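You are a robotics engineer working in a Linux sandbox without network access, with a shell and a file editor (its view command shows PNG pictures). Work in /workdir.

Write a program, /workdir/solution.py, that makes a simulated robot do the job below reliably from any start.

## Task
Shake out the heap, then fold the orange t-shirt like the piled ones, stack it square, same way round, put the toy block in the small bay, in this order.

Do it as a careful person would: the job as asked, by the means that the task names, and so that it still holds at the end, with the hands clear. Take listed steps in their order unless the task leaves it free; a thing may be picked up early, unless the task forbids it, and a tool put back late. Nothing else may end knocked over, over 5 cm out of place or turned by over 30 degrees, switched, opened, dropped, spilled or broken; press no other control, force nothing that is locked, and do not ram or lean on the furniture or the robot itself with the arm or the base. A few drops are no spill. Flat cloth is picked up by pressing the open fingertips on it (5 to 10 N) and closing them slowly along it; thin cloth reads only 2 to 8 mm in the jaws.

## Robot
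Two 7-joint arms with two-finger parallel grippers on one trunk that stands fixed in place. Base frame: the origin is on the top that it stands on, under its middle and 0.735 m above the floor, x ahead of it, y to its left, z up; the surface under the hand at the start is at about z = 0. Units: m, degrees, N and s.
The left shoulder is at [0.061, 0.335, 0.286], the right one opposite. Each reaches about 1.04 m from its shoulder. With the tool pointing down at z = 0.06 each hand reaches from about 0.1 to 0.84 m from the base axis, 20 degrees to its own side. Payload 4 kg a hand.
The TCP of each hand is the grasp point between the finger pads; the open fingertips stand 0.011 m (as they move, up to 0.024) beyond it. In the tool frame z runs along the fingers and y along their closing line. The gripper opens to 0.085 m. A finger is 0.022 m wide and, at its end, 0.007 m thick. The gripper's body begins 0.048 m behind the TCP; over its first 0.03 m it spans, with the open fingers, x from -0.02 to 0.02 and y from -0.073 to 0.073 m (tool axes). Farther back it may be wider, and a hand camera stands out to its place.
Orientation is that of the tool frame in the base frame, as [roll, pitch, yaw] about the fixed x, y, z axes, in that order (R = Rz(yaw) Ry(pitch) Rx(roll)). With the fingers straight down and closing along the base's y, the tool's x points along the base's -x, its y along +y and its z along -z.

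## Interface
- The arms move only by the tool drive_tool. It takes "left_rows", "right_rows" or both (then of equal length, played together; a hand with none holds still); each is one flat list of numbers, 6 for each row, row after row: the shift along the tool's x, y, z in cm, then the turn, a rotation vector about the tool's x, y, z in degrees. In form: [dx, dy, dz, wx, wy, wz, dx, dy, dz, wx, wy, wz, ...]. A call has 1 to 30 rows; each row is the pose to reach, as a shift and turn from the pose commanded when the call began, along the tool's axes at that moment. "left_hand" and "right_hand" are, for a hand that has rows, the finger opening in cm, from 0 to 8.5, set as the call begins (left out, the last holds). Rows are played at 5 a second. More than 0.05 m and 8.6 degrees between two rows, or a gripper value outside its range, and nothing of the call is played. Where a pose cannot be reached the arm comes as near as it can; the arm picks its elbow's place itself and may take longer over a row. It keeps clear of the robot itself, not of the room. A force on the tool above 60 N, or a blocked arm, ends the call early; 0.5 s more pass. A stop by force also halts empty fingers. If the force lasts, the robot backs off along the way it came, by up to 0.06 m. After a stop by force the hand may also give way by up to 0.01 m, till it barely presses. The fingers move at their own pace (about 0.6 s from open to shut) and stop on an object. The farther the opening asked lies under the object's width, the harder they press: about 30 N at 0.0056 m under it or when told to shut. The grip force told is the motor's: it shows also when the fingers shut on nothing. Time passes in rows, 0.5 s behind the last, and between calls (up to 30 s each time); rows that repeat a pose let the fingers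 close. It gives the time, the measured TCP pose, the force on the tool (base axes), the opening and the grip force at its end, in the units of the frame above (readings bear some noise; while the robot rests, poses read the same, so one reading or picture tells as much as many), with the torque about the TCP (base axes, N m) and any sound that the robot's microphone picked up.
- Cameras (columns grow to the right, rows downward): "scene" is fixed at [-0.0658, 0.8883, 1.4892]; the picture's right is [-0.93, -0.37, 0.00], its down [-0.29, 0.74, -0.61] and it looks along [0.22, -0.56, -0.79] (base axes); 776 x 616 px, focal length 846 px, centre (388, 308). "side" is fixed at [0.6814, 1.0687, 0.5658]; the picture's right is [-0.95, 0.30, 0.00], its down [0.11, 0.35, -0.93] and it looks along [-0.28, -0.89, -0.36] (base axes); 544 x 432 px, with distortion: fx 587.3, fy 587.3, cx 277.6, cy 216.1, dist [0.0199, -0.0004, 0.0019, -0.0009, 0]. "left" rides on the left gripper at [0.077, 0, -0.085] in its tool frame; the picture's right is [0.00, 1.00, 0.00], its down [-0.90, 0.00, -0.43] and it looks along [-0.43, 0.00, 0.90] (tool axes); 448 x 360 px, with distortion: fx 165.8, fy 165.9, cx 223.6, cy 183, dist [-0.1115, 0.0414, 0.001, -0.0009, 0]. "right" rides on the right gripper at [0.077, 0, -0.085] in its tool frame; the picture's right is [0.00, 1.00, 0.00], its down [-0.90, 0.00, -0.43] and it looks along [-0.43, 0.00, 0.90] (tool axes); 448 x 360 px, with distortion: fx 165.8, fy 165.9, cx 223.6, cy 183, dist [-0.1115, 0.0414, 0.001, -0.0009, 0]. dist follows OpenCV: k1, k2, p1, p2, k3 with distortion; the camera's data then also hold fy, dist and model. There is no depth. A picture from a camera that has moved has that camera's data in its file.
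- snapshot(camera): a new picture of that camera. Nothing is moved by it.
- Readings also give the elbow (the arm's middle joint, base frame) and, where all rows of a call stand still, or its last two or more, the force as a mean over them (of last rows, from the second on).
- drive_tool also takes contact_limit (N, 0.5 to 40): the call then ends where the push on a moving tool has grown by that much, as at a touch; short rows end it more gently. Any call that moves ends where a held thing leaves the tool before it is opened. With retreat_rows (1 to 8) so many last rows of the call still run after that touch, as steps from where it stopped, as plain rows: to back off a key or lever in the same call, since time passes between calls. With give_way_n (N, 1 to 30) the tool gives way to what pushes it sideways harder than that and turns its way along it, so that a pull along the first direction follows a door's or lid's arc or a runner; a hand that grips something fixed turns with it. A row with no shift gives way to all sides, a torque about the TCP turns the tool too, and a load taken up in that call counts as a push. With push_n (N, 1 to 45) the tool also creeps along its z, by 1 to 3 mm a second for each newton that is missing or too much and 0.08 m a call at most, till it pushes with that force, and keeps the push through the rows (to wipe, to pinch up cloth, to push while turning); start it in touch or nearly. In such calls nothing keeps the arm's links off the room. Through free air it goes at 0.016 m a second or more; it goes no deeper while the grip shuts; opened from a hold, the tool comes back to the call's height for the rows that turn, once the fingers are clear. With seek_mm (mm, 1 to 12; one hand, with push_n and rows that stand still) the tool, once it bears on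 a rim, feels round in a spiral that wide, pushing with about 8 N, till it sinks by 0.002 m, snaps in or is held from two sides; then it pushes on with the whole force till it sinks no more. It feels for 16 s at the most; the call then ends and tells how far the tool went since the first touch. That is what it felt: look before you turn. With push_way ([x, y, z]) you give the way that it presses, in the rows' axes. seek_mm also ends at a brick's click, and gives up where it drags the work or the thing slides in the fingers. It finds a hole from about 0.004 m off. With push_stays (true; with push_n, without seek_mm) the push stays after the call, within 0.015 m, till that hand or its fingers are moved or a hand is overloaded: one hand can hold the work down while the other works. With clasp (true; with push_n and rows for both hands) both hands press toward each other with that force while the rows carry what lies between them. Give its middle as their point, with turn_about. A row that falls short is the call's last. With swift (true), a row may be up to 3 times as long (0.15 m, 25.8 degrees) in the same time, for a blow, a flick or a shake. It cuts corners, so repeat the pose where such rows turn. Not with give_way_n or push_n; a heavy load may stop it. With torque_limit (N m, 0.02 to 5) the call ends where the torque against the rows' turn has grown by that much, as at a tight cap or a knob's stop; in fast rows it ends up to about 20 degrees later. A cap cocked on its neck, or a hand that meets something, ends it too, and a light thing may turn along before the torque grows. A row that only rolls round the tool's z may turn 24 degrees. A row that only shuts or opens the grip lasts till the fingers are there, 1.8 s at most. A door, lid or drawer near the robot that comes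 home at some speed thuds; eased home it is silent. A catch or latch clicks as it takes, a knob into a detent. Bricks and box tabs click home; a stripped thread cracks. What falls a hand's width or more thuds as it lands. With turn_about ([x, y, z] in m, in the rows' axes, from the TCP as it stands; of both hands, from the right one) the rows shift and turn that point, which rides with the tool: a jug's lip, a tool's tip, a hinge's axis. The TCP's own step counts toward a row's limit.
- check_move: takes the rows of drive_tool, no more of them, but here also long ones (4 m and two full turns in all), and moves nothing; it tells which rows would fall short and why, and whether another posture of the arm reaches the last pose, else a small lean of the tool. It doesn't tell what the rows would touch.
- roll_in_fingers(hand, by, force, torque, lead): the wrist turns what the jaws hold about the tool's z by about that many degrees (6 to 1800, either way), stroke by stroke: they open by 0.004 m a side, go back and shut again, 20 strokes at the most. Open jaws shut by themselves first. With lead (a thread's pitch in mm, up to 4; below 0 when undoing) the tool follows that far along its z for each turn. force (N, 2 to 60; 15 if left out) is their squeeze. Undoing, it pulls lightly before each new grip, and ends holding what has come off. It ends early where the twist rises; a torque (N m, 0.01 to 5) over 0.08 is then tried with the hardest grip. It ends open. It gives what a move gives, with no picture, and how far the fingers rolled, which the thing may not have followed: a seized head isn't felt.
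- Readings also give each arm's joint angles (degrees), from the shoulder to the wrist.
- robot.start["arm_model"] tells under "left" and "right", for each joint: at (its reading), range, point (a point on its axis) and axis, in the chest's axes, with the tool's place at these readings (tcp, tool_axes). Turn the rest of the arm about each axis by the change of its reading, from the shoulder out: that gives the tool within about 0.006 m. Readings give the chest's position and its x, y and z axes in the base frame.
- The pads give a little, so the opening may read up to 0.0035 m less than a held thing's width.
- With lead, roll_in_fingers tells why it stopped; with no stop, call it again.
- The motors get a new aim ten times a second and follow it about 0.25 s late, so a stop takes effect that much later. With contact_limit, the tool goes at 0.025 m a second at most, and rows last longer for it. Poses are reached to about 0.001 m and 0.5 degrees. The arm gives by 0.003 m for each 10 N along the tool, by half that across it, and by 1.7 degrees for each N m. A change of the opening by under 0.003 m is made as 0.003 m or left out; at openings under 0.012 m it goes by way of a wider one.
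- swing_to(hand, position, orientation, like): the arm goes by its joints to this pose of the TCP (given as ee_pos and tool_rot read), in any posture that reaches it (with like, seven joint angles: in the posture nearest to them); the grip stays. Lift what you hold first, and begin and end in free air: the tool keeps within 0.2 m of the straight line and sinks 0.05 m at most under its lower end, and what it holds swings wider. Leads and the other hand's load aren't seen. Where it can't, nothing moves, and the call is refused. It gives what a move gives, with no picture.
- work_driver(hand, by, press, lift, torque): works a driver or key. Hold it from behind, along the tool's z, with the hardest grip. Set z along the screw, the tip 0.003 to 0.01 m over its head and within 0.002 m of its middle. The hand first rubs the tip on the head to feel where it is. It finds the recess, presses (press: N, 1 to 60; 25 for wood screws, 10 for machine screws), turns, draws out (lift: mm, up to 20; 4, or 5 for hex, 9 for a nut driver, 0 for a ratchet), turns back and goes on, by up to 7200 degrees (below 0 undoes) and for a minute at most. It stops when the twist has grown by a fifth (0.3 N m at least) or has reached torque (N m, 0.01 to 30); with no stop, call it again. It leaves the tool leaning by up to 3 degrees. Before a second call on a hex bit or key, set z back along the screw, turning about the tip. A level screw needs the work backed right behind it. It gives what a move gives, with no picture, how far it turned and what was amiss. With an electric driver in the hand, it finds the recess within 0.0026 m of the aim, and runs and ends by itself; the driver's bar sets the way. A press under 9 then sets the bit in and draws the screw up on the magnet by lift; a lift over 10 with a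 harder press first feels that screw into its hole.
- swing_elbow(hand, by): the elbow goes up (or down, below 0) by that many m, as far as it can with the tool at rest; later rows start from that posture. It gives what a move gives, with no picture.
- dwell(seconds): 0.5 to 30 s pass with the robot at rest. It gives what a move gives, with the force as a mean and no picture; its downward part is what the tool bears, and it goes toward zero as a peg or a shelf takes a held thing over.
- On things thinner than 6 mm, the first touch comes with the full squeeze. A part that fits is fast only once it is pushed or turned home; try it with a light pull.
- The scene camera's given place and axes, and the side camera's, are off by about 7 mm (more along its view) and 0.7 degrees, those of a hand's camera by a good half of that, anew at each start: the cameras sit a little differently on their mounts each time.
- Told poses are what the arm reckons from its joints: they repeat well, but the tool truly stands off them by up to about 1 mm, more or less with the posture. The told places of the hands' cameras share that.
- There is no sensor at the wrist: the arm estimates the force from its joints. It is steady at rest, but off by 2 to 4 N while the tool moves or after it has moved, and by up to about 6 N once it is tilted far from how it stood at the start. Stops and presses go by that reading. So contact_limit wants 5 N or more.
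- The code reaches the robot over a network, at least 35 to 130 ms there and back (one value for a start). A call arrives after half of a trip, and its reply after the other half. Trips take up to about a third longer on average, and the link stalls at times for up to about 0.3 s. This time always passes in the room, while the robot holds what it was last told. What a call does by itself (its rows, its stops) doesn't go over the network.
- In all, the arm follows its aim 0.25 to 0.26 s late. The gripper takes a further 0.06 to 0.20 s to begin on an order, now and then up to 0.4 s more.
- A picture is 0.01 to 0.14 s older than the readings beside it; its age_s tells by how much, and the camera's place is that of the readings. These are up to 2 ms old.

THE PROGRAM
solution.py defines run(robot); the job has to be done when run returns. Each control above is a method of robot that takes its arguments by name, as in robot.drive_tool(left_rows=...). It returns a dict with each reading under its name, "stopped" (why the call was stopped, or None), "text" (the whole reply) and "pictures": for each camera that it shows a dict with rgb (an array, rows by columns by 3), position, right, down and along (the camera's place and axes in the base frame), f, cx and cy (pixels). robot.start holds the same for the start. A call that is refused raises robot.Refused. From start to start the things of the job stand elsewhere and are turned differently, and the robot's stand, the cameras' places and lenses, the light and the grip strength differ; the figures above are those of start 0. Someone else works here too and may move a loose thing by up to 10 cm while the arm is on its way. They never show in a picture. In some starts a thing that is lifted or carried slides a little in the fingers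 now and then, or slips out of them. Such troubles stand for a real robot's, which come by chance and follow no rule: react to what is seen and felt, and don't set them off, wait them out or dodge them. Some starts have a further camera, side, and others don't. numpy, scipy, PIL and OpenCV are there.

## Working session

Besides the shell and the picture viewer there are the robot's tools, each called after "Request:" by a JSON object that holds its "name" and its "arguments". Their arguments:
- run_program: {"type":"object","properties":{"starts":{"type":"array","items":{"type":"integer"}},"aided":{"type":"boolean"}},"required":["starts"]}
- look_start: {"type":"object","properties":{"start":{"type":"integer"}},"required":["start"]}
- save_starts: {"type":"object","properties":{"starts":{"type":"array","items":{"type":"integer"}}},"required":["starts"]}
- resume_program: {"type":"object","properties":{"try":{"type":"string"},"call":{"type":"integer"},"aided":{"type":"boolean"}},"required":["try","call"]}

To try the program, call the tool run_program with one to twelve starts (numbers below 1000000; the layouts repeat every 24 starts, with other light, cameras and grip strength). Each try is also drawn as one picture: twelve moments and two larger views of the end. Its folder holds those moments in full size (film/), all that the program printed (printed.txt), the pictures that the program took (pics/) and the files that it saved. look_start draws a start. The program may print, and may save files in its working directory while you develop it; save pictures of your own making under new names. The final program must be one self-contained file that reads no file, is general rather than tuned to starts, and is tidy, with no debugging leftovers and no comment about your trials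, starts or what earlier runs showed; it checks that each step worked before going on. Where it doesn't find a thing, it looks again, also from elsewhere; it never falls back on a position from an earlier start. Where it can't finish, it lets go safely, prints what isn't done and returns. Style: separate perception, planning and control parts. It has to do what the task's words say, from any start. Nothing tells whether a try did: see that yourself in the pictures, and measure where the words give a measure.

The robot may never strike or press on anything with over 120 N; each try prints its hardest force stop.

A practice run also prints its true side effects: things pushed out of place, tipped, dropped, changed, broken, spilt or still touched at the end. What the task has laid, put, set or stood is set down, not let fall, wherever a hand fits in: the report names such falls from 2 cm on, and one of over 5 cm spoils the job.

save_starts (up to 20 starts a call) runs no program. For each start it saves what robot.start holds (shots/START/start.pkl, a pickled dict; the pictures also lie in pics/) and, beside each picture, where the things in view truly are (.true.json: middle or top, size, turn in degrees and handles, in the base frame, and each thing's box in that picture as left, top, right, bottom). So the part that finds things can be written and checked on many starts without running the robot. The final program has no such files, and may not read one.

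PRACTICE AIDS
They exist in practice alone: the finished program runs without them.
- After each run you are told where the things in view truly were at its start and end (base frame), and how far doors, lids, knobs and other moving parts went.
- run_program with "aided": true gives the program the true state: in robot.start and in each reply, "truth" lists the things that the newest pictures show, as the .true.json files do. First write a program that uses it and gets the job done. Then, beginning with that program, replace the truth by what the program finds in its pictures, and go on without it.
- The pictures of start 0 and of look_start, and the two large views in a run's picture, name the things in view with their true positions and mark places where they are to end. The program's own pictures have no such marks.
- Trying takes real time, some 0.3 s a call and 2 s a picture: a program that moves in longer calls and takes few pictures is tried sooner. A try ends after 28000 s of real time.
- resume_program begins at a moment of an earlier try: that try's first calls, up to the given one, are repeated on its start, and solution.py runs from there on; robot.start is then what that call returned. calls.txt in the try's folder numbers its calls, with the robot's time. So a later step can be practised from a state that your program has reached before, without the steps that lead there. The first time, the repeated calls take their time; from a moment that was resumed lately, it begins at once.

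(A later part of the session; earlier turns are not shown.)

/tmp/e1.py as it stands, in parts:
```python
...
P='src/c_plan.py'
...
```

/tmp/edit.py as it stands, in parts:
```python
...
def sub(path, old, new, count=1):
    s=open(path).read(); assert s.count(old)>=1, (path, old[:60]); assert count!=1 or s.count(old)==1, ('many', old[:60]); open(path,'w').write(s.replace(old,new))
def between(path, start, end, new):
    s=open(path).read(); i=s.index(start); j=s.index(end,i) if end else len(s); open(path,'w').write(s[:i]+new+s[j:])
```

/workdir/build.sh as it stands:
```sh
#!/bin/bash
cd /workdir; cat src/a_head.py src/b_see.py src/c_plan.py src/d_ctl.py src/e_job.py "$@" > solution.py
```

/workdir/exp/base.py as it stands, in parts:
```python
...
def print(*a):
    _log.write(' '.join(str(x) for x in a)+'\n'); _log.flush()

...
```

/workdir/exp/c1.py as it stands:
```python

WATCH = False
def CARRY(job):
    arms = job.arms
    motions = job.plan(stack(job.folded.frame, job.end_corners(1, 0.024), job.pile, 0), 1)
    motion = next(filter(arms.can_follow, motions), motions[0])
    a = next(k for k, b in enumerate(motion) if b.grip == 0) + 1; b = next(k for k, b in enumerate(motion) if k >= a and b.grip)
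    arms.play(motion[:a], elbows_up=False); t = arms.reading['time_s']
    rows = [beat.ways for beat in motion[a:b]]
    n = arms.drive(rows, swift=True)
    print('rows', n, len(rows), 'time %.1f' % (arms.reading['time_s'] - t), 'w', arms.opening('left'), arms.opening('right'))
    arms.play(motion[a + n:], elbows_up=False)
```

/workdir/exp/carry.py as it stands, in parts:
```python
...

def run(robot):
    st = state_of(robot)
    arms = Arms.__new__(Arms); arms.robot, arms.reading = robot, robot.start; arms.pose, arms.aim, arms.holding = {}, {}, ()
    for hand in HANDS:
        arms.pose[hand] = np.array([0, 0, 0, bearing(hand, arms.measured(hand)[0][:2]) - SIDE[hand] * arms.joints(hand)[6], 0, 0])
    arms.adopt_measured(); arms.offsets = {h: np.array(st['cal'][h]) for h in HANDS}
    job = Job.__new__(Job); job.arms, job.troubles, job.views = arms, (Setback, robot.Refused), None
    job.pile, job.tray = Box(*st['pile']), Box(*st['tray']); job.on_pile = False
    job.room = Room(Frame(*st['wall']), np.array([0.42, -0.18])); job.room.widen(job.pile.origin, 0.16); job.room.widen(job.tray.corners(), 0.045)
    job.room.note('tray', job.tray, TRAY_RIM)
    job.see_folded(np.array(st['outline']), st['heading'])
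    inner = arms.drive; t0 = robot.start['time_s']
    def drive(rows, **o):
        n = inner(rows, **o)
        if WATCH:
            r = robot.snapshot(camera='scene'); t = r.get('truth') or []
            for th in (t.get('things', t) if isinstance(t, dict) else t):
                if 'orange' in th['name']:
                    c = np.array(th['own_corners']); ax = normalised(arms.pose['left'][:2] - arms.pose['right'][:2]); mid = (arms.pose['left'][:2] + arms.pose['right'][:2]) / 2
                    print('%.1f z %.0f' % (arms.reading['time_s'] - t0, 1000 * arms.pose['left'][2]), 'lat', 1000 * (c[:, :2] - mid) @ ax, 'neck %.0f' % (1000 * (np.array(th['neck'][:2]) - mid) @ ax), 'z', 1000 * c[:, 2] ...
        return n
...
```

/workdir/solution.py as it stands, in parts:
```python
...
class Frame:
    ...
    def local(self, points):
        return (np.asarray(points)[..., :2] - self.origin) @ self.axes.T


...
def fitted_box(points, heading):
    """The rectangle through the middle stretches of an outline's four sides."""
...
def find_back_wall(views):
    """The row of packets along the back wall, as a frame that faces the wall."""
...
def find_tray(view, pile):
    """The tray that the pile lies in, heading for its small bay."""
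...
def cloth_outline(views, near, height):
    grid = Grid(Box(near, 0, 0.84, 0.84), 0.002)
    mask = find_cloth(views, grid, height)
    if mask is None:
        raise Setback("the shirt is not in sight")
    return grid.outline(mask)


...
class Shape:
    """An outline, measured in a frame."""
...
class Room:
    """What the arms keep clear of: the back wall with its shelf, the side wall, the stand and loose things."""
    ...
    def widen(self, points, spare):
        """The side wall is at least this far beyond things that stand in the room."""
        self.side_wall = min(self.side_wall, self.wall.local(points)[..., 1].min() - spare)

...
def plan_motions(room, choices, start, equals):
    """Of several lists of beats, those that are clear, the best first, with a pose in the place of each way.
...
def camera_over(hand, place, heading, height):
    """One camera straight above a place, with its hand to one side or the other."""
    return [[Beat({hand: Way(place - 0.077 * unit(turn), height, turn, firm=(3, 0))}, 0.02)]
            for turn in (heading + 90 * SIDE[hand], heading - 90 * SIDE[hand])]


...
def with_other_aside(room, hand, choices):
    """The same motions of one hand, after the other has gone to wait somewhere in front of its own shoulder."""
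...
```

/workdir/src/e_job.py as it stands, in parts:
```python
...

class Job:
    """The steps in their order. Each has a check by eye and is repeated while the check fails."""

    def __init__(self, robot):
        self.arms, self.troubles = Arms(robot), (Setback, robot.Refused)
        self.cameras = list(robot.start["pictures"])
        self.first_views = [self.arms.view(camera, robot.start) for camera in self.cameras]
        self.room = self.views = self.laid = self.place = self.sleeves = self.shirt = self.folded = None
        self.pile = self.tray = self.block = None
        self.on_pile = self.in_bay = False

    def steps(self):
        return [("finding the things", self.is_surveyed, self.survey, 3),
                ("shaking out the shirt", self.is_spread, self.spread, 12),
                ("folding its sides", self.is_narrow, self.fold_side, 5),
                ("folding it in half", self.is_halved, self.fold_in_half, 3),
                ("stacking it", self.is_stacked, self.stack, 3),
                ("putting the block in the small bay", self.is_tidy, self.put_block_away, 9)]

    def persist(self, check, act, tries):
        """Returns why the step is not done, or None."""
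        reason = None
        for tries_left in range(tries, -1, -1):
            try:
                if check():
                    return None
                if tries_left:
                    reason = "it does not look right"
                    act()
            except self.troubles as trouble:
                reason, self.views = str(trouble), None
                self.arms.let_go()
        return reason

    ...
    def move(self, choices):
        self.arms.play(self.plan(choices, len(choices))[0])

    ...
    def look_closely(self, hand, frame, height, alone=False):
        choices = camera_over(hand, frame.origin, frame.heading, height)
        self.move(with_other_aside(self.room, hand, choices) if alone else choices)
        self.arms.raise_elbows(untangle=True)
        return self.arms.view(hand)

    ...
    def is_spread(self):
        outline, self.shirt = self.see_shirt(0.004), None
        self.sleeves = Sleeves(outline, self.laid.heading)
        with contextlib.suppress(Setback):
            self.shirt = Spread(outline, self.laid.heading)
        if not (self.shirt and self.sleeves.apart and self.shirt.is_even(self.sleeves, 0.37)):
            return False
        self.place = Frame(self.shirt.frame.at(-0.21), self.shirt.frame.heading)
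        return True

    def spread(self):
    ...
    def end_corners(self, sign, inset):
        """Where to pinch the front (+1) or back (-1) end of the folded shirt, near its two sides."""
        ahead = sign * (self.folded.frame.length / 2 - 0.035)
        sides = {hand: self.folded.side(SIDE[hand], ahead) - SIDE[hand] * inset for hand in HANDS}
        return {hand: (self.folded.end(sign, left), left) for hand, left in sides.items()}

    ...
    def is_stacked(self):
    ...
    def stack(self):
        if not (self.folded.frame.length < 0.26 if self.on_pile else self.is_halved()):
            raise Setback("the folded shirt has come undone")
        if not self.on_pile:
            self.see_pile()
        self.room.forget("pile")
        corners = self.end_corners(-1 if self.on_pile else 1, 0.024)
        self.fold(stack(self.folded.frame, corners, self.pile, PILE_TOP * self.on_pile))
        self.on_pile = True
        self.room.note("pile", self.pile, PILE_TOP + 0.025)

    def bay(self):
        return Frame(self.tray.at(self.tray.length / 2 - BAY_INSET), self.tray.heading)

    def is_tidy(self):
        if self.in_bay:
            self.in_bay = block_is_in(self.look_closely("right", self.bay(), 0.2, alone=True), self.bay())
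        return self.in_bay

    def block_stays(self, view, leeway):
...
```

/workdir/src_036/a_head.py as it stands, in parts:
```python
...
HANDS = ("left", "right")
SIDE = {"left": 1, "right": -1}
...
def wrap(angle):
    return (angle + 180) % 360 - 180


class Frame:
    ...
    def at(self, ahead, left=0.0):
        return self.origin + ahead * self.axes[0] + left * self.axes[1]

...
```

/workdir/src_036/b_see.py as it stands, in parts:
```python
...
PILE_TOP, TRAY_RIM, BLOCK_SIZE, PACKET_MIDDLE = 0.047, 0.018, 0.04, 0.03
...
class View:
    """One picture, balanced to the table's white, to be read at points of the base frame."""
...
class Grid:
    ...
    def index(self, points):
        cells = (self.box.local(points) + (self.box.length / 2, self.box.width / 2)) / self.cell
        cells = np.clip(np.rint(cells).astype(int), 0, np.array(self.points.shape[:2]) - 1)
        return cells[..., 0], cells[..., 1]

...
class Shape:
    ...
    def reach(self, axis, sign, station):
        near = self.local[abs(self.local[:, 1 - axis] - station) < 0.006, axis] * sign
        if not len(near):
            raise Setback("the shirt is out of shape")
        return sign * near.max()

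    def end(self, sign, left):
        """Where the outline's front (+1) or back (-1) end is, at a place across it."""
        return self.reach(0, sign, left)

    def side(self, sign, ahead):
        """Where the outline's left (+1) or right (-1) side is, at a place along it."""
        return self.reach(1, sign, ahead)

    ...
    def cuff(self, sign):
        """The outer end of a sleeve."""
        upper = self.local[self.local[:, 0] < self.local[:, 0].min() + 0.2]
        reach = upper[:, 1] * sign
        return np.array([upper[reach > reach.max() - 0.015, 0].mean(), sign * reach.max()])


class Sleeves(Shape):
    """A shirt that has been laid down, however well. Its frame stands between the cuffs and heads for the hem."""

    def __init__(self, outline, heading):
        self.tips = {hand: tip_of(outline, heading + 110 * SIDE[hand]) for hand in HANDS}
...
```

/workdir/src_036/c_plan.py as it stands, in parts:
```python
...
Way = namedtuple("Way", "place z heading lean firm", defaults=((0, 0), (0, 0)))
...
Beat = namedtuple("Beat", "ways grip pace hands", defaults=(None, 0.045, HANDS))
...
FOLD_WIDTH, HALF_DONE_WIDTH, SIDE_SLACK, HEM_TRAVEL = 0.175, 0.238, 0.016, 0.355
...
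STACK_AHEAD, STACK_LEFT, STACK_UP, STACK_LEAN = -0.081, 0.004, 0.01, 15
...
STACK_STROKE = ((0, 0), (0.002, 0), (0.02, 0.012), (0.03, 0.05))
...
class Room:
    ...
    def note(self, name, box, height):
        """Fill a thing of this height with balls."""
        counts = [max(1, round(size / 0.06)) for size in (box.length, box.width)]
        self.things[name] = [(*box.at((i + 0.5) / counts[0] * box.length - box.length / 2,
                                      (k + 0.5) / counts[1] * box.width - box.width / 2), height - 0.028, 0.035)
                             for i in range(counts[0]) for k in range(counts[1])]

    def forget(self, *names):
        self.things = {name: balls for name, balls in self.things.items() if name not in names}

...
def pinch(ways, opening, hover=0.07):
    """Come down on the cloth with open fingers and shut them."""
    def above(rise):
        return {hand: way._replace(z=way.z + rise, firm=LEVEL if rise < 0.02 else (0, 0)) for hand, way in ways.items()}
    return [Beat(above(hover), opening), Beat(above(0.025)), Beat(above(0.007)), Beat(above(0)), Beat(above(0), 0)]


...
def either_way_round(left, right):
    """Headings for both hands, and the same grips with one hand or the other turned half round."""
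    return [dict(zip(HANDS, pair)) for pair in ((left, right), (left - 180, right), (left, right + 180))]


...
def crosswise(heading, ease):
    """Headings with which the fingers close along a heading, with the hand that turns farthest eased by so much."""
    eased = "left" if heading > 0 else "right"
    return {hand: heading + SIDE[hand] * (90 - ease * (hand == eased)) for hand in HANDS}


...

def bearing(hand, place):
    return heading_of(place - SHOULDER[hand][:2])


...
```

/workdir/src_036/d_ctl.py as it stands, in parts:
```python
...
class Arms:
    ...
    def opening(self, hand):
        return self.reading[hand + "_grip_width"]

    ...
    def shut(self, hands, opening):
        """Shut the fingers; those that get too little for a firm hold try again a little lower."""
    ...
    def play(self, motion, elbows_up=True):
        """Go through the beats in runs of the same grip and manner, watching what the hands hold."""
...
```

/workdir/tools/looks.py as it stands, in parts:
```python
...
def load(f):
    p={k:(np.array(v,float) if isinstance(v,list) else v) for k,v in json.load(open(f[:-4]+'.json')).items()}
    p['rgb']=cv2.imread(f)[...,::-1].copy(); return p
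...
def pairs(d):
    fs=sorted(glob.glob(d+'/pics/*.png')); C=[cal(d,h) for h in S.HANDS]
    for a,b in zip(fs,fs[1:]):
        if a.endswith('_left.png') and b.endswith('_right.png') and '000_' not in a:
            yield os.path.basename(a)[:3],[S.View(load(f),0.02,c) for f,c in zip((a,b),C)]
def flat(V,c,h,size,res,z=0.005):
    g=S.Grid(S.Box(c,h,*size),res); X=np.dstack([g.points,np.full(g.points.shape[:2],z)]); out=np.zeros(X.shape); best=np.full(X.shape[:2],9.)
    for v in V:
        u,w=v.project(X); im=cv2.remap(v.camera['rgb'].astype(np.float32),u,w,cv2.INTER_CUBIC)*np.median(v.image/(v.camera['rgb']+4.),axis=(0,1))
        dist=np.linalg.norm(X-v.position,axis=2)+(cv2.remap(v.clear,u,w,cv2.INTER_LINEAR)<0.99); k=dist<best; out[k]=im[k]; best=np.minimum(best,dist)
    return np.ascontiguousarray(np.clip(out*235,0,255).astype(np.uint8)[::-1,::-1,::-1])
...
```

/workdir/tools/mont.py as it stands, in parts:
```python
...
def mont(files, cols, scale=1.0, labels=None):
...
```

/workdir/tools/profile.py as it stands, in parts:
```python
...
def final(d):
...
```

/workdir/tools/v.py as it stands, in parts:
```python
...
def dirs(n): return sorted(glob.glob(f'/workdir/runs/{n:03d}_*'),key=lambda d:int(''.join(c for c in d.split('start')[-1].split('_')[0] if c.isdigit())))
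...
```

```bash
cd /workdir && cat > exp/c2.py <<'E'

WATCH = False
IN, OPEN, AHEAD, SIDE_IN = 0.010, 0.044, 0.083, 0.02
def stack2(packet, corners, pile, base):
    fold = np.mean([ahead for ahead, _ in corners.values()])
    hang, land = packet.length - 0.012, PILE_TOP + STACK_UP
    start = {hand: (packet.at(ahead + IN, left), packet.axes[0], 0) for hand, (ahead, left) in corners.items()}
    goal = {hand: (pile.at(AHEAD - (ahead - fold), left + STACK_LEFT), -pile.axes[0],
                   wrap(pile.heading - packet.heading)) for hand, (ahead, left) in corners.items()}

    def beats(headings):
        def held(places, ahead, z, lean, grip=None, pace=0.04, firm=(0, 0)):
            return Beat({hand: Way(place + ahead * along, z, headings[hand] + turn, lean * along, firm)
                         for hand, (place, along, turn) in places.items()}, grip, pace)
        plan = pinch(held(start, 0, base + 0.0, 8).ways, OPEN)
        plan += [held(start, 0.01, base + 0.04, 8), held(start, 0.25 * hang, base + 0.55 * hang, 5),
                 held(start, 0.5 * hang, base + hang, 0), held(start, 0.5 * hang, PILE_TOP + hang + 0.04, 0),
                 held(goal, hang + 0.02, PILE_TOP + hang + 0.04, -10),
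                 held(goal, hang + 0.03, PILE_TOP + hang - 0.01, -10)]
        plan += [held(goal, ahead * hang, land + up * hang, STACK_LEAN * (1 - up), None, 0.03, (0, 0.5 * (up < 0.2)))
                 for ahead, up in ((0.9, 0.8), (0.6, 0.62), (0.35, 0.38), (0.14, 0.16), (0.04, 0.04))]
        return plan + [held(goal, 0.012 - length, land + lift, STACK_LEAN, 0.025 if k == 0 else None, 0.03,
                            (0, 1 if lift < 0.02 else 0)) for k, (length, lift) in enumerate(STACK_STROKE)]
    return [beats(crosswise(packet.heading, ease)) for ease in (0, 20, 40)]

def CARRY(job):
    arms = job.arms; shut = arms.shut
    def loud(*a): shut(*a); print('w', arms.opening('left'), arms.opening('right'))
    arms.shut = loud
    corners = job.end_corners(-1, SIDE_IN); print({h: np.round(1000 * np.array(c)).tolist() for h, c in corners.items()})
    job.fold(stack2(job.folded.frame, corners, job.pile, 0))
E
./build.sh exp/states.py exp/carry.py exp/c2.py
cat > tools/ends.py <<'E'
"""python -m tools.ends RUN..: the end views of resumed carry experiments (out/a.png)"""
from tools.looks import *
import pickle
ims=[];lab=[]
for r in sys.argv[1:]:
    for d in dirs(int(r)):
        cam,c,p=pickle.load(open(d+'/end.pkl','rb')); v=S.View(cam,0.02,np.array(c))
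        ims.append(flat([v],p[0],p[1],(0.29,0.26),0.0009,0.06)); lab.append(r+' '+d[-4:])
cv2.imwrite('out/a.png',mont(ims,4,1.0,lab))
E
```

```text
(no output)
```

Request:
{"name": "resume_program", "arguments": {"try": "038_start6962", "call": 83}}

```text
start 6962: the program ran to its end; ended at 218 s after 15 calls; force stops 0; side effects: none; picture: runs/043_start6962/film.png
truly, at the start (base frame, m): orange t-shirt middle [0.666, 0.065, 0.032], its own corners (two of the hem, then the upper outer ends) [[0.588, 0.055, 0.001], [0.659, 0.068, 0.001], [0.722, -0.031, 0.001], [0.606, 0.137, 0.001]], the middle of its top edge [0.752, 0.048, 0.005], 21% lying open; toy block middle [0.301, 0.299, 0.02], turned -73.0 degrees; small bay top [0.204, -0.505, 0.005], turned -83.0 degrees; folded teal t-shirt middle [0.372, -0.479, 0.036], turned -81.0 degrees; folded blue t-shirt middle [0.386, -0.48, 0.015], turned -84.0 degrees; memory tray middle [0.342, -0.487, 0.009], turned -83.0 degrees; blue towel middle [0.677, -0.417, 0.01], its own corners [[0.546, -0.601, 0.001], [0.767, -0.64, 0.001], [0.752, -0.189, 0.001], [0.578, -0.227, 0.001]], 59% lying open
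truly, at the end (base frame, m): orange t-shirt middle [0.359, -0.474, 0.059], its own corners (two of the hem, then the upper outer ends) [[0.477, -0.443, 0.057], [0.474, -0.481, 0.059], [0.364, -0.421, 0.056], [0.366, -0.529, 0.069]], the middle of its top edge [0.447, -0.458, 0.055], 26% lying open; toy block middle [0.301, 0.299, 0.02], turned -73.0 degrees; small bay top [0.204, -0.505, 0.005], turned -83.0 degrees; folded teal t-shirt middle [0.372, -0.479, 0.036], turned -81.0 degrees; folded blue t-shirt middle [0.386, -0.48, 0.015], turned -84.0 degrees; memory tray middle [0.342, -0.487, 0.009], turned -83.0 degrees; blue towel middle [0.677, -0.417, 0.01], its own corners [[0.546, -0.601, 0.001], [0.767, -0.64, 0.001], [0.752, -0.189, 0.001], [0.578, -0.227, 0.001]], 59% lying open
{'left': [-101.0, 60.0], 'right': [-100.0, -62.0]}
w 0.0052 0.0052
T 23 L [103. 102. 101.  99.  97.  91.  87.] R [78. 78. 81. 82. 84. 85. 81.] W [181. 180. 182. 181. 181. 176. 168.] stick [4. 2. 2. 3.] ends [-106.  118.]
```

Request:
{"name": "resume_program", "arguments": {"try": "038_start6936", "call": 83}}

```text
start 6936: the program ran to its end; ended at 227 s after 14 calls; force stops 0; side effects: none; picture: runs/044_start6936/film.png
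truly, at the start (base frame, m): orange t-shirt middle [0.646, -0.04, 0.032], its own corners (two of the hem, then the upper outer ends) [[0.567, -0.034, 0.001], [0.64, -0.036, 0.001], [0.682, -0.145, 0.001], [0.602, 0.043, 0.001]], the middle of its top edge [0.726, -0.074, 0.005], 21% lying open; toy block middle [0.347, 0.271, 0.02], turned -72.0 degrees; small bay top [0.247, -0.442, 0.005], turned -83.0 degrees; folded teal t-shirt middle [0.415, -0.418, 0.036], turned -82.0 degrees; folded blue t-shirt middle [0.429, -0.42, 0.015], turned -85.0 degrees; memory tray middle [0.385, -0.425, 0.009], turned -83.0 degrees
truly, at the end (base frame, m): orange t-shirt middle [0.397, -0.425, 0.065], its own corners (two of the hem, then the upper outer ends) [[0.525, -0.371, 0.061], [0.506, -0.408, 0.069], [0.388, -0.366, 0.059], [0.399, -0.477, 0.086]], the middle of its top edge [0.446, -0.447, 0.07], 25% lying open; toy block middle [0.347, 0.271, 0.02], turned -72.0 degrees; small bay top [0.247, -0.442, 0.005], turned -83.0 degrees; folded teal t-shirt middle [0.415, -0.418, 0.036], turned -82.0 degrees; folded blue t-shirt middle [0.429, -0.42, 0.015], turned -85.0 degrees; memory tray middle [0.385, -0.425, 0.009], turned -83.0 degrees
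{'left': [-99.0, 59.0], 'right': [-101.0, -63.0]}
w 0.0045 0.008
T 26 L [75. 81. 86. 90. 91. 89. 92.] R [-11.  89.  88.  83.  79.  73.  73.] W [ 64. 170. 174. 173. 170. 162. 165.] stick [7. 2. 9. 2.] ends [-104.  124.]
```

```bash
cd /workdir && python -m tools.ends 41 42 43 44
```

```text
(no output)
```

View /workdir/out/a.png

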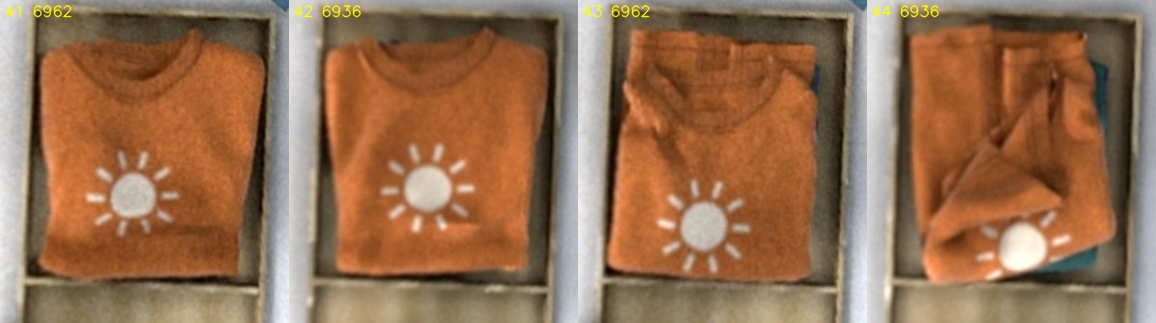

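```bash
cd /workdir && cp exp/c1.py exp/c3.py && cat >> exp/c3.py <<'E'

FIRST = CARRY
def CARRY(job):
    FIRST(job); P = job.pile; job.room.note('pile', P, PILE_TOP - 0.03)
    def at(s, left, z, grip=None): return Way(P.at(0.06, s * (left + 0.011)), z, P.heading + 0, firm=(2, 2))
    def beats(turns):
        def held(left, z, grip=None, pace=0.03):
            return Beat({h: Way(P.at(0.058, SIDE[h] * (left + 0.011)), z, P.heading + turns[h], firm=(2, 2)) for h in HANDS}, grip, pace)
        return [held(0.125, 0.12, 0.03), held(0.125, 0.036), held(0.11, 0.036), held(PAT, 0.036, pace=0.006), held(PAT, 0.034), held(0.115, 0.034, pace=0.01), held(0.125, 0.12)]
    job.room.forget('pile', 'tray')
    job.move([beats(dict(left=0, right=0))])
PAT = 0.088
E
./build.sh exp/states.py exp/carry.py exp/c3.py
```

```text
(no output)
```

Request:
{"name": "resume_program", "arguments": {"try": "038_start6962", "call": 83}}

```text
start 6962: the program ran to its end; ended at 222 s after 15 calls; force stops 0; side effects: none; picture: runs/045_start6962/film.png
truly, at the start (base frame, m): orange t-shirt middle [0.666, 0.065, 0.032], its own corners (two of the hem, then the upper outer ends) [[0.588, 0.055, 0.001], [0.659, 0.068, 0.001], [0.722, -0.031, 0.001], [0.606, 0.137, 0.001]], the middle of its top edge [0.752, 0.048, 0.005], 21% lying open; toy block middle [0.301, 0.299, 0.02], turned -73.0 degrees; small bay top [0.204, -0.505, 0.005], turned -83.0 degrees; folded teal t-shirt middle [0.372, -0.479, 0.036], turned -81.0 degrees; folded blue t-shirt middle [0.386, -0.48, 0.015], turned -84.0 degrees; memory tray middle [0.342, -0.487, 0.009], turned -83.0 degrees; blue towel middle [0.677, -0.417, 0.01], its own corners [[0.546, -0.601, 0.001], [0.767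, -0.64, 0.001], [0.752, -0.189, 0.001], [0.578, -0.227, 0.001]], 59% lying open
truly, at the end (base frame, m): orange t-shirt middle [0.364, -0.461, 0.061], its own corners (two of the hem, then the upper outer ends) [[0.448, -0.414, 0.065], [0.47, -0.501, 0.054], [0.416, -0.422, 0.062], [0.415, -0.495, 0.062]], the middle of its top edge [0.468, -0.426, 0.051], 27% lying open; toy block middle [0.301, 0.299, 0.02], turned -73.0 degrees; small bay top [0.204, -0.505, 0.005], turned -83.0 degrees; folded teal t-shirt middle [0.37, -0.461, 0.036], turned -77.0 degrees; folded blue t-shirt middle [0.387, -0.467, 0.015], turned -81.0 degrees; memory tray middle [0.342, -0.487, 0.009], turned -83.0 degrees; blue towel middle [0.677, -0.417, 0.01], its own corners [[0.546, -0.601, 0.001], [0.767, -0.64, 0.001], [0.752, -0.189, 0.001], [0.578, -0.227, 0.001]], 59% lying open
rows 17 17 time 5.6 w 0.0068 0.0068
T 27 L [108. 105. 104. 102. 104. 106. 111.] R [67. 67. 68. 72. 73. 72. 75.] W [175. 172. 172. 174. 177. 178. 186.] stick [14.  7.  4.  7.] ends [-109.  124.]
```

Request:
{"name": "resume_program", "arguments": {"try": "038_start6936", "call": 83}}

```text
start 6936: the program ran to its end; ended at 226 s after 15 calls; force stops 0; side effects: none; picture: runs/046_start6936/film.png
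truly, at the start (base frame, m): orange t-shirt middle [0.646, -0.04, 0.032], its own corners (two of the hem, then the upper outer ends) [[0.567, -0.034, 0.001], [0.64, -0.036, 0.001], [0.682, -0.145, 0.001], [0.602, 0.043, 0.001]], the middle of its top edge [0.726, -0.074, 0.005], 21% lying open; toy block middle [0.347, 0.271, 0.02], turned -72.0 degrees; small bay top [0.247, -0.442, 0.005], turned -83.0 degrees; folded teal t-shirt middle [0.415, -0.418, 0.036], turned -82.0 degrees; folded blue t-shirt middle [0.429, -0.42, 0.015], turned -85.0 degrees; memory tray middle [0.385, -0.425, 0.009], turned -83.0 degrees
truly, at the end (base frame, m): orange t-shirt middle [0.413, -0.419, 0.06], its own corners (two of the hem, then the upper outer ends) [[0.503, -0.375, 0.057], [0.518, -0.452, 0.056], [0.477, -0.384, 0.071], [0.446, -0.459, 0.067]], the middle of its top edge [0.514, -0.393, 0.054], 26% lying open; toy block middle [0.347, 0.271, 0.02], turned -72.0 degrees; small bay top [0.247, -0.442, 0.005], turned -83.0 degrees; folded teal t-shirt middle [0.415, -0.415, 0.036], turned -82.0 degrees; folded blue t-shirt middle [0.429, -0.418, 0.015], turned -84.0 degrees; memory tray middle [0.385, -0.425, 0.009], turned -83.0 degrees
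rows 17 17 time 5.5 w 0.0067 0.0056
T 24 L [88. 87. 84. 99. 99. 97. 96.] R [81. 81. 84. 86. 89. 92. 99.] W [169. 168. 168. 185. 188. 189. 195.] stick [ 7.  5.  4. 16.] ends [-105.  117.]
```

```bash
cd /workdir && python -m tools.ends 41 45 42 46
```

```text
(no output)
```

View /workdir/out/a.png

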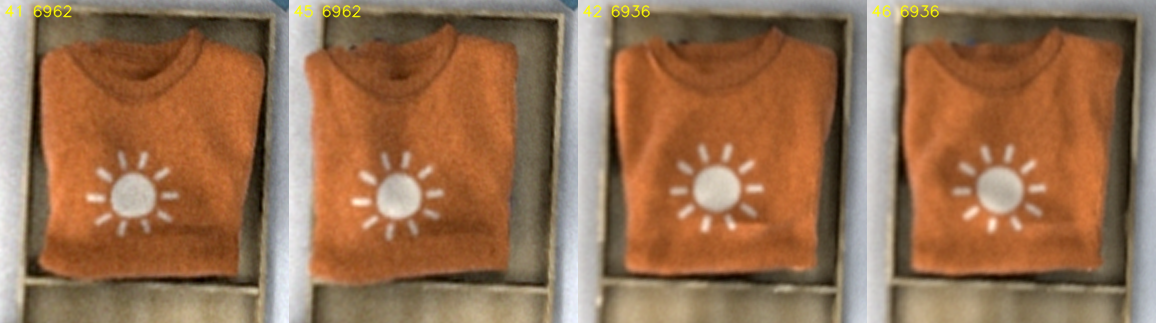

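```bash
cd /workdir && cp exp/c1.py exp/c3.py && cat >> exp/c3.py <<'E'

FIRST = CARRY
def CARRY(job):
    FIRST(job); P = job.pile
    def beats(headings):
        def held(left, z, grip=None, pace=0.03, firm=(2, 10)):
            return Beat({h: Way(P.at(0.068, SIDE[h] * (left + 0.011)), z, headings[h], firm=firm) for h in HANDS}, grip, pace)
        return [held(0.122, 0.11, 0.03, firm=(0, 0)), held(0.122, Z), held(PAT, Z, pace=0.01), held(PAT, Z), held(0.112, Z, pace=0.015), held(0.122, 0.11, firm=(0, 0))]
    job.room.forget('pile')
    motion = job.plan([beats(crosswise(P.heading, ease)) for ease in (0, 20)], 1)[0]
    print([np.round(b.ways[h][3:]).tolist() for b in motion[-4:-3] for h in HANDS]); job.arms.play(motion)
PAT, Z = 0.082, 0.047
E
./build.sh exp/states.py exp/carry.py exp/c3.py
```

```text
(no output)
```

Request:
{"name": "resume_program", "arguments": {"try": "038_start6962", "call": 83}}

```text
start 6962: the program ran to its end; ended at 218 s after 15 calls; force stops 0; side effects: none; picture: runs/047_start6962/film.png
truly, at the start (base frame, m): orange t-shirt middle [0.666, 0.065, 0.032], its own corners (two of the hem, then the upper outer ends) [[0.588, 0.055, 0.001], [0.659, 0.068, 0.001], [0.722, -0.031, 0.001], [0.606, 0.137, 0.001]], the middle of its top edge [0.752, 0.048, 0.005], 21% lying open; toy block middle [0.301, 0.299, 0.02], turned -73.0 degrees; small bay top [0.204, -0.505, 0.005], turned -83.0 degrees; folded teal t-shirt middle [0.372, -0.479, 0.036], turned -81.0 degrees; folded blue t-shirt middle [0.386, -0.48, 0.015], turned -84.0 degrees; memory tray middle [0.342, -0.487, 0.009], turned -83.0 degrees; blue towel middle [0.677, -0.417, 0.01], its own corners [[0.546, -0.601, 0.001], [0.767,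 -0.64, 0.001], [0.752, -0.189, 0.001], [0.578, -0.227, 0.001]], 59% lying open
truly, at the end (base frame, m): orange t-shirt middle [0.366, -0.482, 0.061], its own corners (two of the hem, then the upper outer ends) [[0.451, -0.436, 0.07], [0.471, -0.528, 0.061], [0.423, -0.452, 0.067], [0.419, -0.511, 0.061]], the middle of its top edge [0.473, -0.457, 0.058], 27% lying open; toy block middle [0.301, 0.299, 0.02], turned -73.0 degrees; small bay top [0.204, -0.505, 0.005], turned -83.0 degrees; folded teal t-shirt middle [0.372, -0.479, 0.036], turned -81.0 degrees; folded blue t-shirt middle [0.386, -0.48, 0.015], turned -84.0 degrees; memory tray middle [0.342, -0.487, 0.009], turned -83.0 degrees; blue towel middle [0.677, -0.417, 0.01], its own corners [[0.546, -0.601, 0.001], [0.767, -0.64, 0.001], [0.752, -0.189, 0.001], [0.578, -0.227, 0.001]], 59% lying open
rows 17 17 time 5.8 w 0.0068 0.0068
[[100.0, 3.0, -20.0], [-80.0, 0.0, 0.0]]
T 26 L [94. 86. 82. 81. 90. 92. 91.] R [ 84.  87.  91.  99. 102. 104. 101.] W [178. 173. 173. 180. 192. 196. 192.] stick [12.  8.  2.  9.] ends [-109.  118.]
```

Request:
{"name": "resume_program", "arguments": {"try": "038_start6936", "call": 83}}

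```text
start 6936: the program ran to its end; ended at 228 s after 15 calls; force stops 0; side effects: none; picture: runs/048_start6936/film.png
truly, at the start (base frame, m): orange t-shirt middle [0.646, -0.04, 0.032], its own corners (two of the hem, then the upper outer ends) [[0.567, -0.034, 0.001], [0.64, -0.036, 0.001], [0.682, -0.145, 0.001], [0.602, 0.043, 0.001]], the middle of its top edge [0.726, -0.074, 0.005], 21% lying open; toy block middle [0.347, 0.271, 0.02], turned -72.0 degrees; small bay top [0.247, -0.442, 0.005], turned -83.0 degrees; folded teal t-shirt middle [0.415, -0.418, 0.036], turned -82.0 degrees; folded blue t-shirt middle [0.429, -0.42, 0.015], turned -85.0 degrees; memory tray middle [0.385, -0.425, 0.009], turned -83.0 degrees
truly, at the end (base frame, m): orange t-shirt middle [0.411, -0.422, 0.06], its own corners (two of the hem, then the upper outer ends) [[0.504, -0.378, 0.059], [0.518, -0.453, 0.057], [0.471, -0.38, 0.065], [0.442, -0.469, 0.067]], the middle of its top edge [0.515, -0.399, 0.055], 26% lying open; toy block middle [0.347, 0.271, 0.02], turned -72.0 degrees; small bay top [0.247, -0.442, 0.005], turned -83.0 degrees; folded teal t-shirt middle [0.415, -0.418, 0.036], turned -82.0 degrees; folded blue t-shirt middle [0.429, -0.42, 0.015], turned -85.0 degrees; memory tray middle [0.385, -0.425, 0.009], turned -83.0 degrees
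rows 17 17 time 5.6 w 0.0067 0.0056
[[99.0, 2.0, -10.0], [-81.0, 0.0, 0.0]]
T 27 L [86. 84. 81. 89. 98. 96. 95.] R [84. 83. 87. 93. 98. 99. 99.] W [170. 167. 168. 182. 196. 195. 194.] stick [ 9.  8.  4. 10.] ends [-105.  117.]
```

```bash
cd /workdir && python -m tools.ends 41 47 42 48; cp out/solution_036.py solution.py
```

```text
(no output)
```

View /workdir/out/a.png

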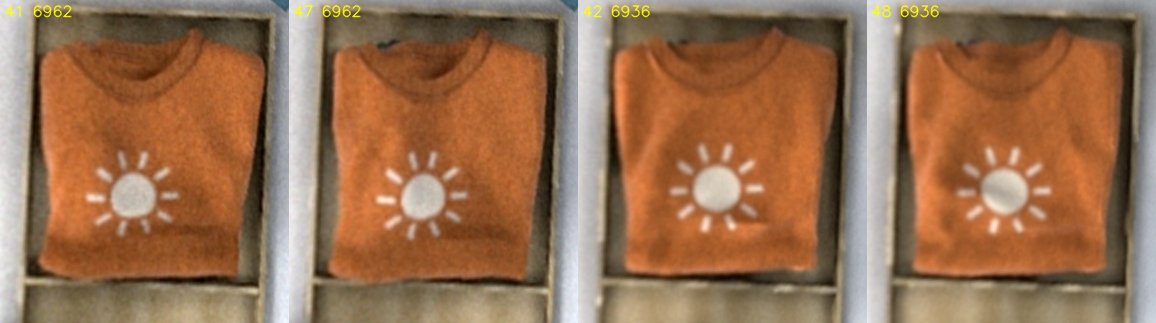

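```bash
cd /workdir && python - <<'E'
exec(open('/tmp/edit.py').read())
sub('src/b_see.py','''        return np.array([upper[reach > reach.max() - 0.015, 0].mean(), sign * reach.max()])
''','''        return np.array([upper[reach > reach.max() - 0.015, 0].mean(), sign * reach.max()])

    def flare(self):
        """How much wider a folded shirt is at its front end than at its back end."""
        widths = [self.side(1, ahead) - self.side(-1, ahead) for ahead in (0.075, 0.05, -0.05, -0.075)]
        return max(widths[:2]) - np.mean(widths[2:])
''')
sub('src/c_plan.py','''def bearing(hand, place):''','''def pat_sides(packet, half_width):
    """Push the shoulders of the stacked shirt in from both sides, with the fingertips just above the pile."""
    clear, home, low = half_width + 0.022, FOLD_WIDTH / 2, PILE_TOP + 0.002

    def beats(headings):
        def beside(left, z, grip=None, pace=0.045):
            return Beat({hand: Way(packet.at(packet.length / 2 - 0.037, SIDE[hand] * left), z, headings[hand],
                                   firm=(2, 10) if z == low else (0, 0)) for hand in HANDS}, grip, pace)
        return [beside(clear, 0.11, 0.03), beside(clear, low, pace=0.03), beside(home, low, pace=0.01),
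                beside(home, low), beside(clear, low, pace=0.015), beside(clear, 0.11)]
    return [beats(headings) for headings in either_way_round(packet.heading + 90, packet.heading - 90)]


def bearing(hand, place):''')
sub('src/e_job.py','''class Job:
''','''Step = namedtuple("Step", "name check act tries vital", defaults=(True,))
Step.__doc__ = "A part of the job. The parts after a vital one have to wait till it is done."


class Job:
''')
between('src/e_job.py','''        return [("finding the things"''','''    def persist(''','''        return [Step("finding the things", self.is_surveyed, self.survey, 3),
                Step("shaking out the shirt", self.is_spread, self.spread, 12),
                Step("folding its sides", self.is_narrow, self.fold_side, 5),
                Step("folding it in half", self.is_halved, self.fold_in_half, 3),
                Step("stacking it", self.is_stacked, self.stack, 3),
                Step("patting it square", self.is_square, self.pat_square, 2, vital=False),
                Step("putting the block in the small bay", self.is_tidy, self.put_block_away, 9)]

''')
sub('src/e_job.py','self.on_pile = self.in_bay = False','self.on_pile = self.patted = self.in_bay = False')
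sub('src/e_job.py','''            return False
        view = self.look_closely("right", self.pile, 0.3, alone=True)
''','''            return False
        self.room.note("pile", self.pile, PILE_TOP + 0.025)
        view = self.look_closely("right", self.pile, 0.3, alone=True)
''')
sub('src/e_job.py','''        self.on_pile = True
        self.room.note("pile", self.pile, PILE_TOP + 0.025)
''','''        self.on_pile = True

    def is_square(self):
        """The shoulders may spread while the shirt hangs: a little is worth one pat, more is worth another."""
        return self.is_stacked() and self.folded.flare() < (0.028 if self.patted else 0.019)

    def pat_square(self):
        self.patted = True
        self.room.forget("pile")
        self.move(pat_sides(self.folded.frame, abs(self.folded.local[:, 1]).max()))
''')
s=open('src/e_job.py').read(); k=s.index('def run(robot):')
open('src/e_job.py','w').write(s[:k]+'''def run(robot):
    job, undone = Job(robot), []
    steps = job.steps()
    for number, step in enumerate(steps):
        reason = job.persist(step.check, step.act, step.tries)
        if reason:
            undone.append(f"{step.name} ({reason})")
        if reason and step.vital:
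            undone += [later.name for later in steps[number + 1:]]
            break
    print("Not done: " + "; ".join(undone) if undone
          else "The shirt is folded and stacked, and the block is in the small bay.")
''')
E
diff -r src_036 src | head -120 | grep -c '^[<>]'; sed -n '/def steps/,/def persist/p' src/e_job.py
cp exp/c1.py exp/c4.py && cat >> exp/c4.py <<'E'

FIRST = CARRY
def CARRY(job):
    FIRST(job); job.on_pile, job.patted = True, False
    def check():
        r = job.is_square(); print('square', r, 'flare %.0f' % (1000 * job.folded.flare())); return r
    print(job.persist(check, job.pat_square, 2))
E
./build.sh exp/states.py exp/carry.py exp/c4.py && python -m py_compile solution.py
```

```text
63
    def steps(self):
        return [Step("finding the things", self.is_surveyed, self.survey, 3),
                Step("shaking out the shirt", self.is_spread, self.spread, 12),
                Step("folding its sides", self.is_narrow, self.fold_side, 5),
                Step("folding it in half", self.is_halved, self.fold_in_half, 3),
                Step("stacking it", self.is_stacked, self.stack, 3),
                Step("patting it square", self.is_square, self.pat_square, 2, vital=False),
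                Step("putting the block in the small bay", self.is_tidy, self.put_block_away, 9)]

    def persist(self, check, act, tries):
```

Request:
{"name": "resume_program", "arguments": {"try": "038_start6962", "call": 83}}

```text
start 6962: the program ran to its end; ended at 243 s after 27 calls; force stops 0; side effects: none; picture: runs/049_start6962/film.png
truly, at the start (base frame, m): orange t-shirt middle [0.666, 0.065, 0.032], its own corners (two of the hem, then the upper outer ends) [[0.588, 0.055, 0.001], [0.659, 0.068, 0.001], [0.722, -0.031, 0.001], [0.606, 0.137, 0.001]], the middle of its top edge [0.752, 0.048, 0.005], 21% lying open; toy block middle [0.301, 0.299, 0.02], turned -73.0 degrees; small bay top [0.204, -0.505, 0.005], turned -83.0 degrees; folded teal t-shirt middle [0.372, -0.479, 0.036], turned -81.0 degrees; folded blue t-shirt middle [0.386, -0.48, 0.015], turned -84.0 degrees; memory tray middle [0.342, -0.487, 0.009], turned -83.0 degrees; blue towel middle [0.677, -0.417, 0.01], its own corners [[0.546, -0.601, 0.001], [0.767, -0.64, 0.001], [0.752, -0.189, 0.001], [0.578, -0.227, 0.001]], 59% lying open
truly, at the end (base frame, m): orange t-shirt middle [0.366, -0.481, 0.061], its own corners (two of the hem, then the upper outer ends) [[0.456, -0.432, 0.063], [0.471, -0.523, 0.06], [0.422, -0.446, 0.059], [0.413, -0.522, 0.062]], the middle of its top edge [0.471, -0.454, 0.052], 27% lying open; toy block middle [0.301, 0.299, 0.02], turned -73.0 degrees; small bay top [0.204, -0.505, 0.005], turned -83.0 degrees; folded teal t-shirt middle [0.372, -0.479, 0.036], turned -81.0 degrees; folded blue t-shirt middle [0.386, -0.48, 0.015], turned -84.0 degrees; memory tray middle [0.342, -0.487, 0.009],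 turned -83.0 degrees; blue towel middle [0.677, -0.417, 0.01], its own corners [[0.546, -0.601, 0.001], [0.767, -0.64, 0.001], [0.752, -0.189, 0.001], [0.578, -0.227, 0.001]], 59% lying open
rows 17 17 time 5.7 w 0.0073 0.0068
square False flare 34
square True flare 26
None
T 57 L [95. 87. 84. 92. 98. 97. 95.] R [ 84.  87.  89.  97. 102. 103. 103.] W [179. 174. 173. 189. 200. 200. 198.] stick [12.  6.  1.  7.] ends [-107.  117.]
```

Request:
{"name": "resume_program", "arguments": {"try": "038_start6936", "call": 83}}

```text
start 6936: the program ran to its end; ended at 250 s after 27 calls; force stops 0; side effects: none; picture: runs/050_start6936/film.png
truly, at the start (base frame, m): orange t-shirt middle [0.646, -0.04, 0.032], its own corners (two of the hem, then the upper outer ends) [[0.567, -0.034, 0.001], [0.64, -0.036, 0.001], [0.682, -0.145, 0.001], [0.602, 0.043, 0.001]], the middle of its top edge [0.726, -0.074, 0.005], 21% lying open; toy block middle [0.347, 0.271, 0.02], turned -72.0 degrees; small bay top [0.247, -0.442, 0.005], turned -83.0 degrees; folded teal t-shirt middle [0.415, -0.418, 0.036], turned -82.0 degrees; folded blue t-shirt middle [0.429, -0.42, 0.015], turned -85.0 degrees; memory tray middle [0.385, -0.425, 0.009], turned -83.0 degrees
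truly, at the end (base frame, m): orange t-shirt middle [0.413, -0.422, 0.061], its own corners (two of the hem, then the upper outer ends) [[0.503, -0.378, 0.056], [0.516, -0.451, 0.059], [0.477, -0.386, 0.071], [0.446, -0.462, 0.067]], the middle of its top edge [0.514, -0.396, 0.053], 26% lying open; toy block middle [0.347, 0.271, 0.02], turned -72.0 degrees; small bay top [0.247, -0.442, 0.005], turned -83.0 degrees; folded teal t-shirt middle [0.415, -0.418, 0.036], turned -82.0 degrees; folded blue t-shirt middle [0.429, -0.42, 0.015], turned -85.0 degrees; memory tray middle [0.385, -0.425, 0.009], turned -83.0 degrees
rows 17 17 time 5.5 w 0.0067 0.0056
square False flare 37
square True flare 23
None
T 57 L [85. 84. 80. 96. 98. 95. 94.] R [84. 84. 88. 91. 93. 94. 95.] W [169. 168. 168. 187. 191. 189. 189.] stick [8. 9. 5. 9.] ends [-105.  118.]
```

```bash
cd /workdir && python -m tools.ends 41 49 42 50; ./build.sh
```

```text
(no output)
```

View /workdir/out/a.png

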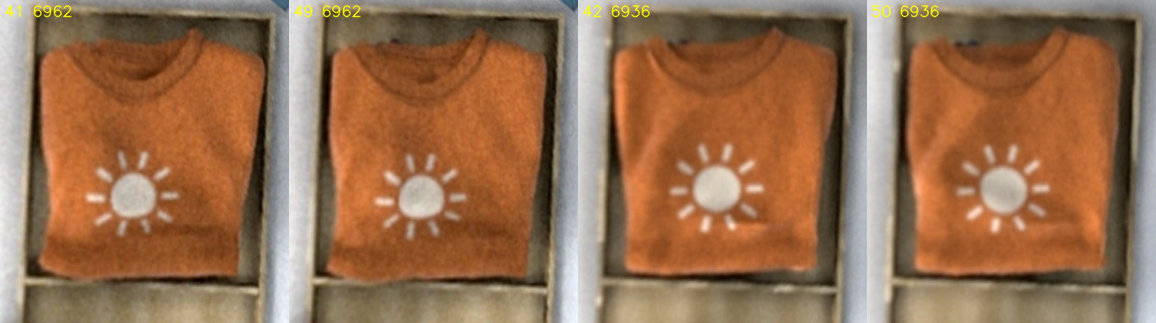

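```bash
cd /workdir && cat > tools/patplan.py <<'E'
"""python -m tools.patplan RUN..: can the pat be planned in these tries' rooms?"""
from tools.profile import *
done=set()
for r in sys.argv[1:]:
  for d in dirs(int(r)):
    lay=int(d[-4:])%24
    C={h:cal(d,h) for h in S.HANDS}
    first=[S.View(load(f),0.0853,C[f.split('_')[-1][:-4]]) if f.endswith(('left.png','right.png')) else S.View(load(f)) for f in sorted(glob.glob(d+'/pics/000_*.png'))]
    wall=S.find_back_wall(first+next(pairs(d))[1]); P,top,o=final(d); T=S.find_tray(top,P)
    o=S.cloth_outline([top],P.origin,S.PILE_TOP+0.012); sh=S.Shape(o,S.fitted_box(o,P.heading))
    room=S.Room(wall,first[-1].position[:2]*0+np.array([0.42,-0.18])); room.widen(P.origin,0.16); room.widen(T.corners(),0.045); room.note('tray',T,S.TRAY_RIM)
    start={'left':np.array([0.4,0.45,0.26,wall.heading,0,0.]),'right':np.array([0.42,-0.25,0.3,wall.heading,0,0.])}
    start={h:m for h,m in S.plan_motions(room,S.with_other_aside(room,'right',S.camera_over('right',P.origin,P.heading,0.3)),start,4)[0][-1].ways.items()}
    M=S.plan_motions(room,S.pat_sides(sh.frame,abs(sh.local[:,1]).max()),start,3)
    txt='none' if not M else ' '.join('%s %4.0f lean %3.0f %3.0f'%(h[0],S.wrap(M[0][-3].ways[h][3]-P.heading),*(M[0][-3].ways[h][4:]@P.axes.T)) for h in S.HANDS)
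    print(d[-4:],'%2d'%lay,'flare %2.0f'%(1000*sh.flare()),len(M),txt)
E
python -m tools.patplan 37 38; awk 'length>120' solution.py | wc -l; cat tools/mock2.py | head -30
```

```text
0
"""Kinematic stand-in with crude pictures: catches logic errors before a real try."""
from tools.s import *
from scipy.spatial.transform import Rotation as Rot
import runpy
HN=('left','right')
def fr(o,h):
    h=np.radians(h); A=np.array([[np.cos(h),np.sin(h)],[-np.sin(h),np.cos(h)]]); return lambda P: np.array(o[:2])+np.array(P,float)@A
def rect(l,w,c=0): return [(c+l/2,w/2),(c+l/2,-w/2),(c-l/2,-w/2),(c-l/2,w/2)]
def sym(P): return P+[(a,-b) for a,b in P[::-1]]
class Refused(Exception): pass
class Mock:
    Refused=Refused
    def __init__(s,i):
        s.start=start(i); s.T=truth(i); s.start['truth']=list(s.T.values()); s.t=0; s.stage=0; s.held=False; s.i=i
        s.pose={h:(np.array(s.start[h+'_ee_pos']),Rot.from_euler('xyz',s.start[h+'_tool_rot'],degrees=True).as_matrix()) for h in HN}; s.w=dict.fromkeys(HN,0.085)
        S=mod(); s.wall=S.find_back_wall([S.View(p,0.085 if n in HN else None) for n,p in s.start['pictures'].items()])
        sh=s.T['orange t-shirt']; n=np.array(sh['neck'])-sh['centre']
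        s.cloth=fr(sh['centre'],np.degrees(np.arctan2(n[1],n[0])))([(.086,-.096),(.129,-.019),(.08,.05),(0,.08),(-.092,.08),(-.09,0),(-.06,-.07)]); s.cz=0.005
        s.block=np.array(s.T['toy block']['centre'][:2]); s.byaw=s.T['toy block']['yaw']; s.rows=0
    def reply(s):
        r=dict(s.start); r['time_s']=round(s.t,1); r['text']=''; r['stopped']=None
        for h in HN:
            sh=np.array([.061,.335*(1 if h=='left' else -1),.286]); r[h+'_elbow']=sh+(0,0,.4); r[h+'_joint angles']=[0,30,0,80,0,80,0]
        for h in HN: r[h+'_ee_pos']=s.pose[h][0].round(4); r[h+'_tool_rot']=Rot.from_matrix(s.pose[h][1]).as_euler('xyz',degrees=True); r[h+"_grip_width"]=s.w[h]; r[h+"_gripper_force"]=20
        return r
    def snapshot(s,camera):
        p=dict(s.start['pictures'][camera])
        if camera in HN:
            t,R=s.pose[camera]; p.update(position=t+R@[.077,0,-.085],right=R@[0,1,0],down=R@[-.9027,0,-.4302],along=R@[-.4302,0,.9027])
            v,u=np.indices((360,448)); K=np.array([[p['f'],0,p['cx']],[0,p['fy'],p['cy']],[0,0,1]])Traceback (most recent call last):
  File "<frozen runpy>", line 203, in _run_module_as_main
  File "<frozen runpy>", line 88, in _run_code
  File "/workdir/tools/patplan.py", line 11, in <module>
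    room=S.Room(wall,first[-1].position[:2]*0+np.array([0.42,-0.18])); room.widen(P.origin,0.16); room.widen(T.corners(),0.045); room.note('tray',T,S.TRAY_RIM)
         ^^^^^^
AttributeError: 'types.SimpleNamespace' object has no attribute 'Room'
```

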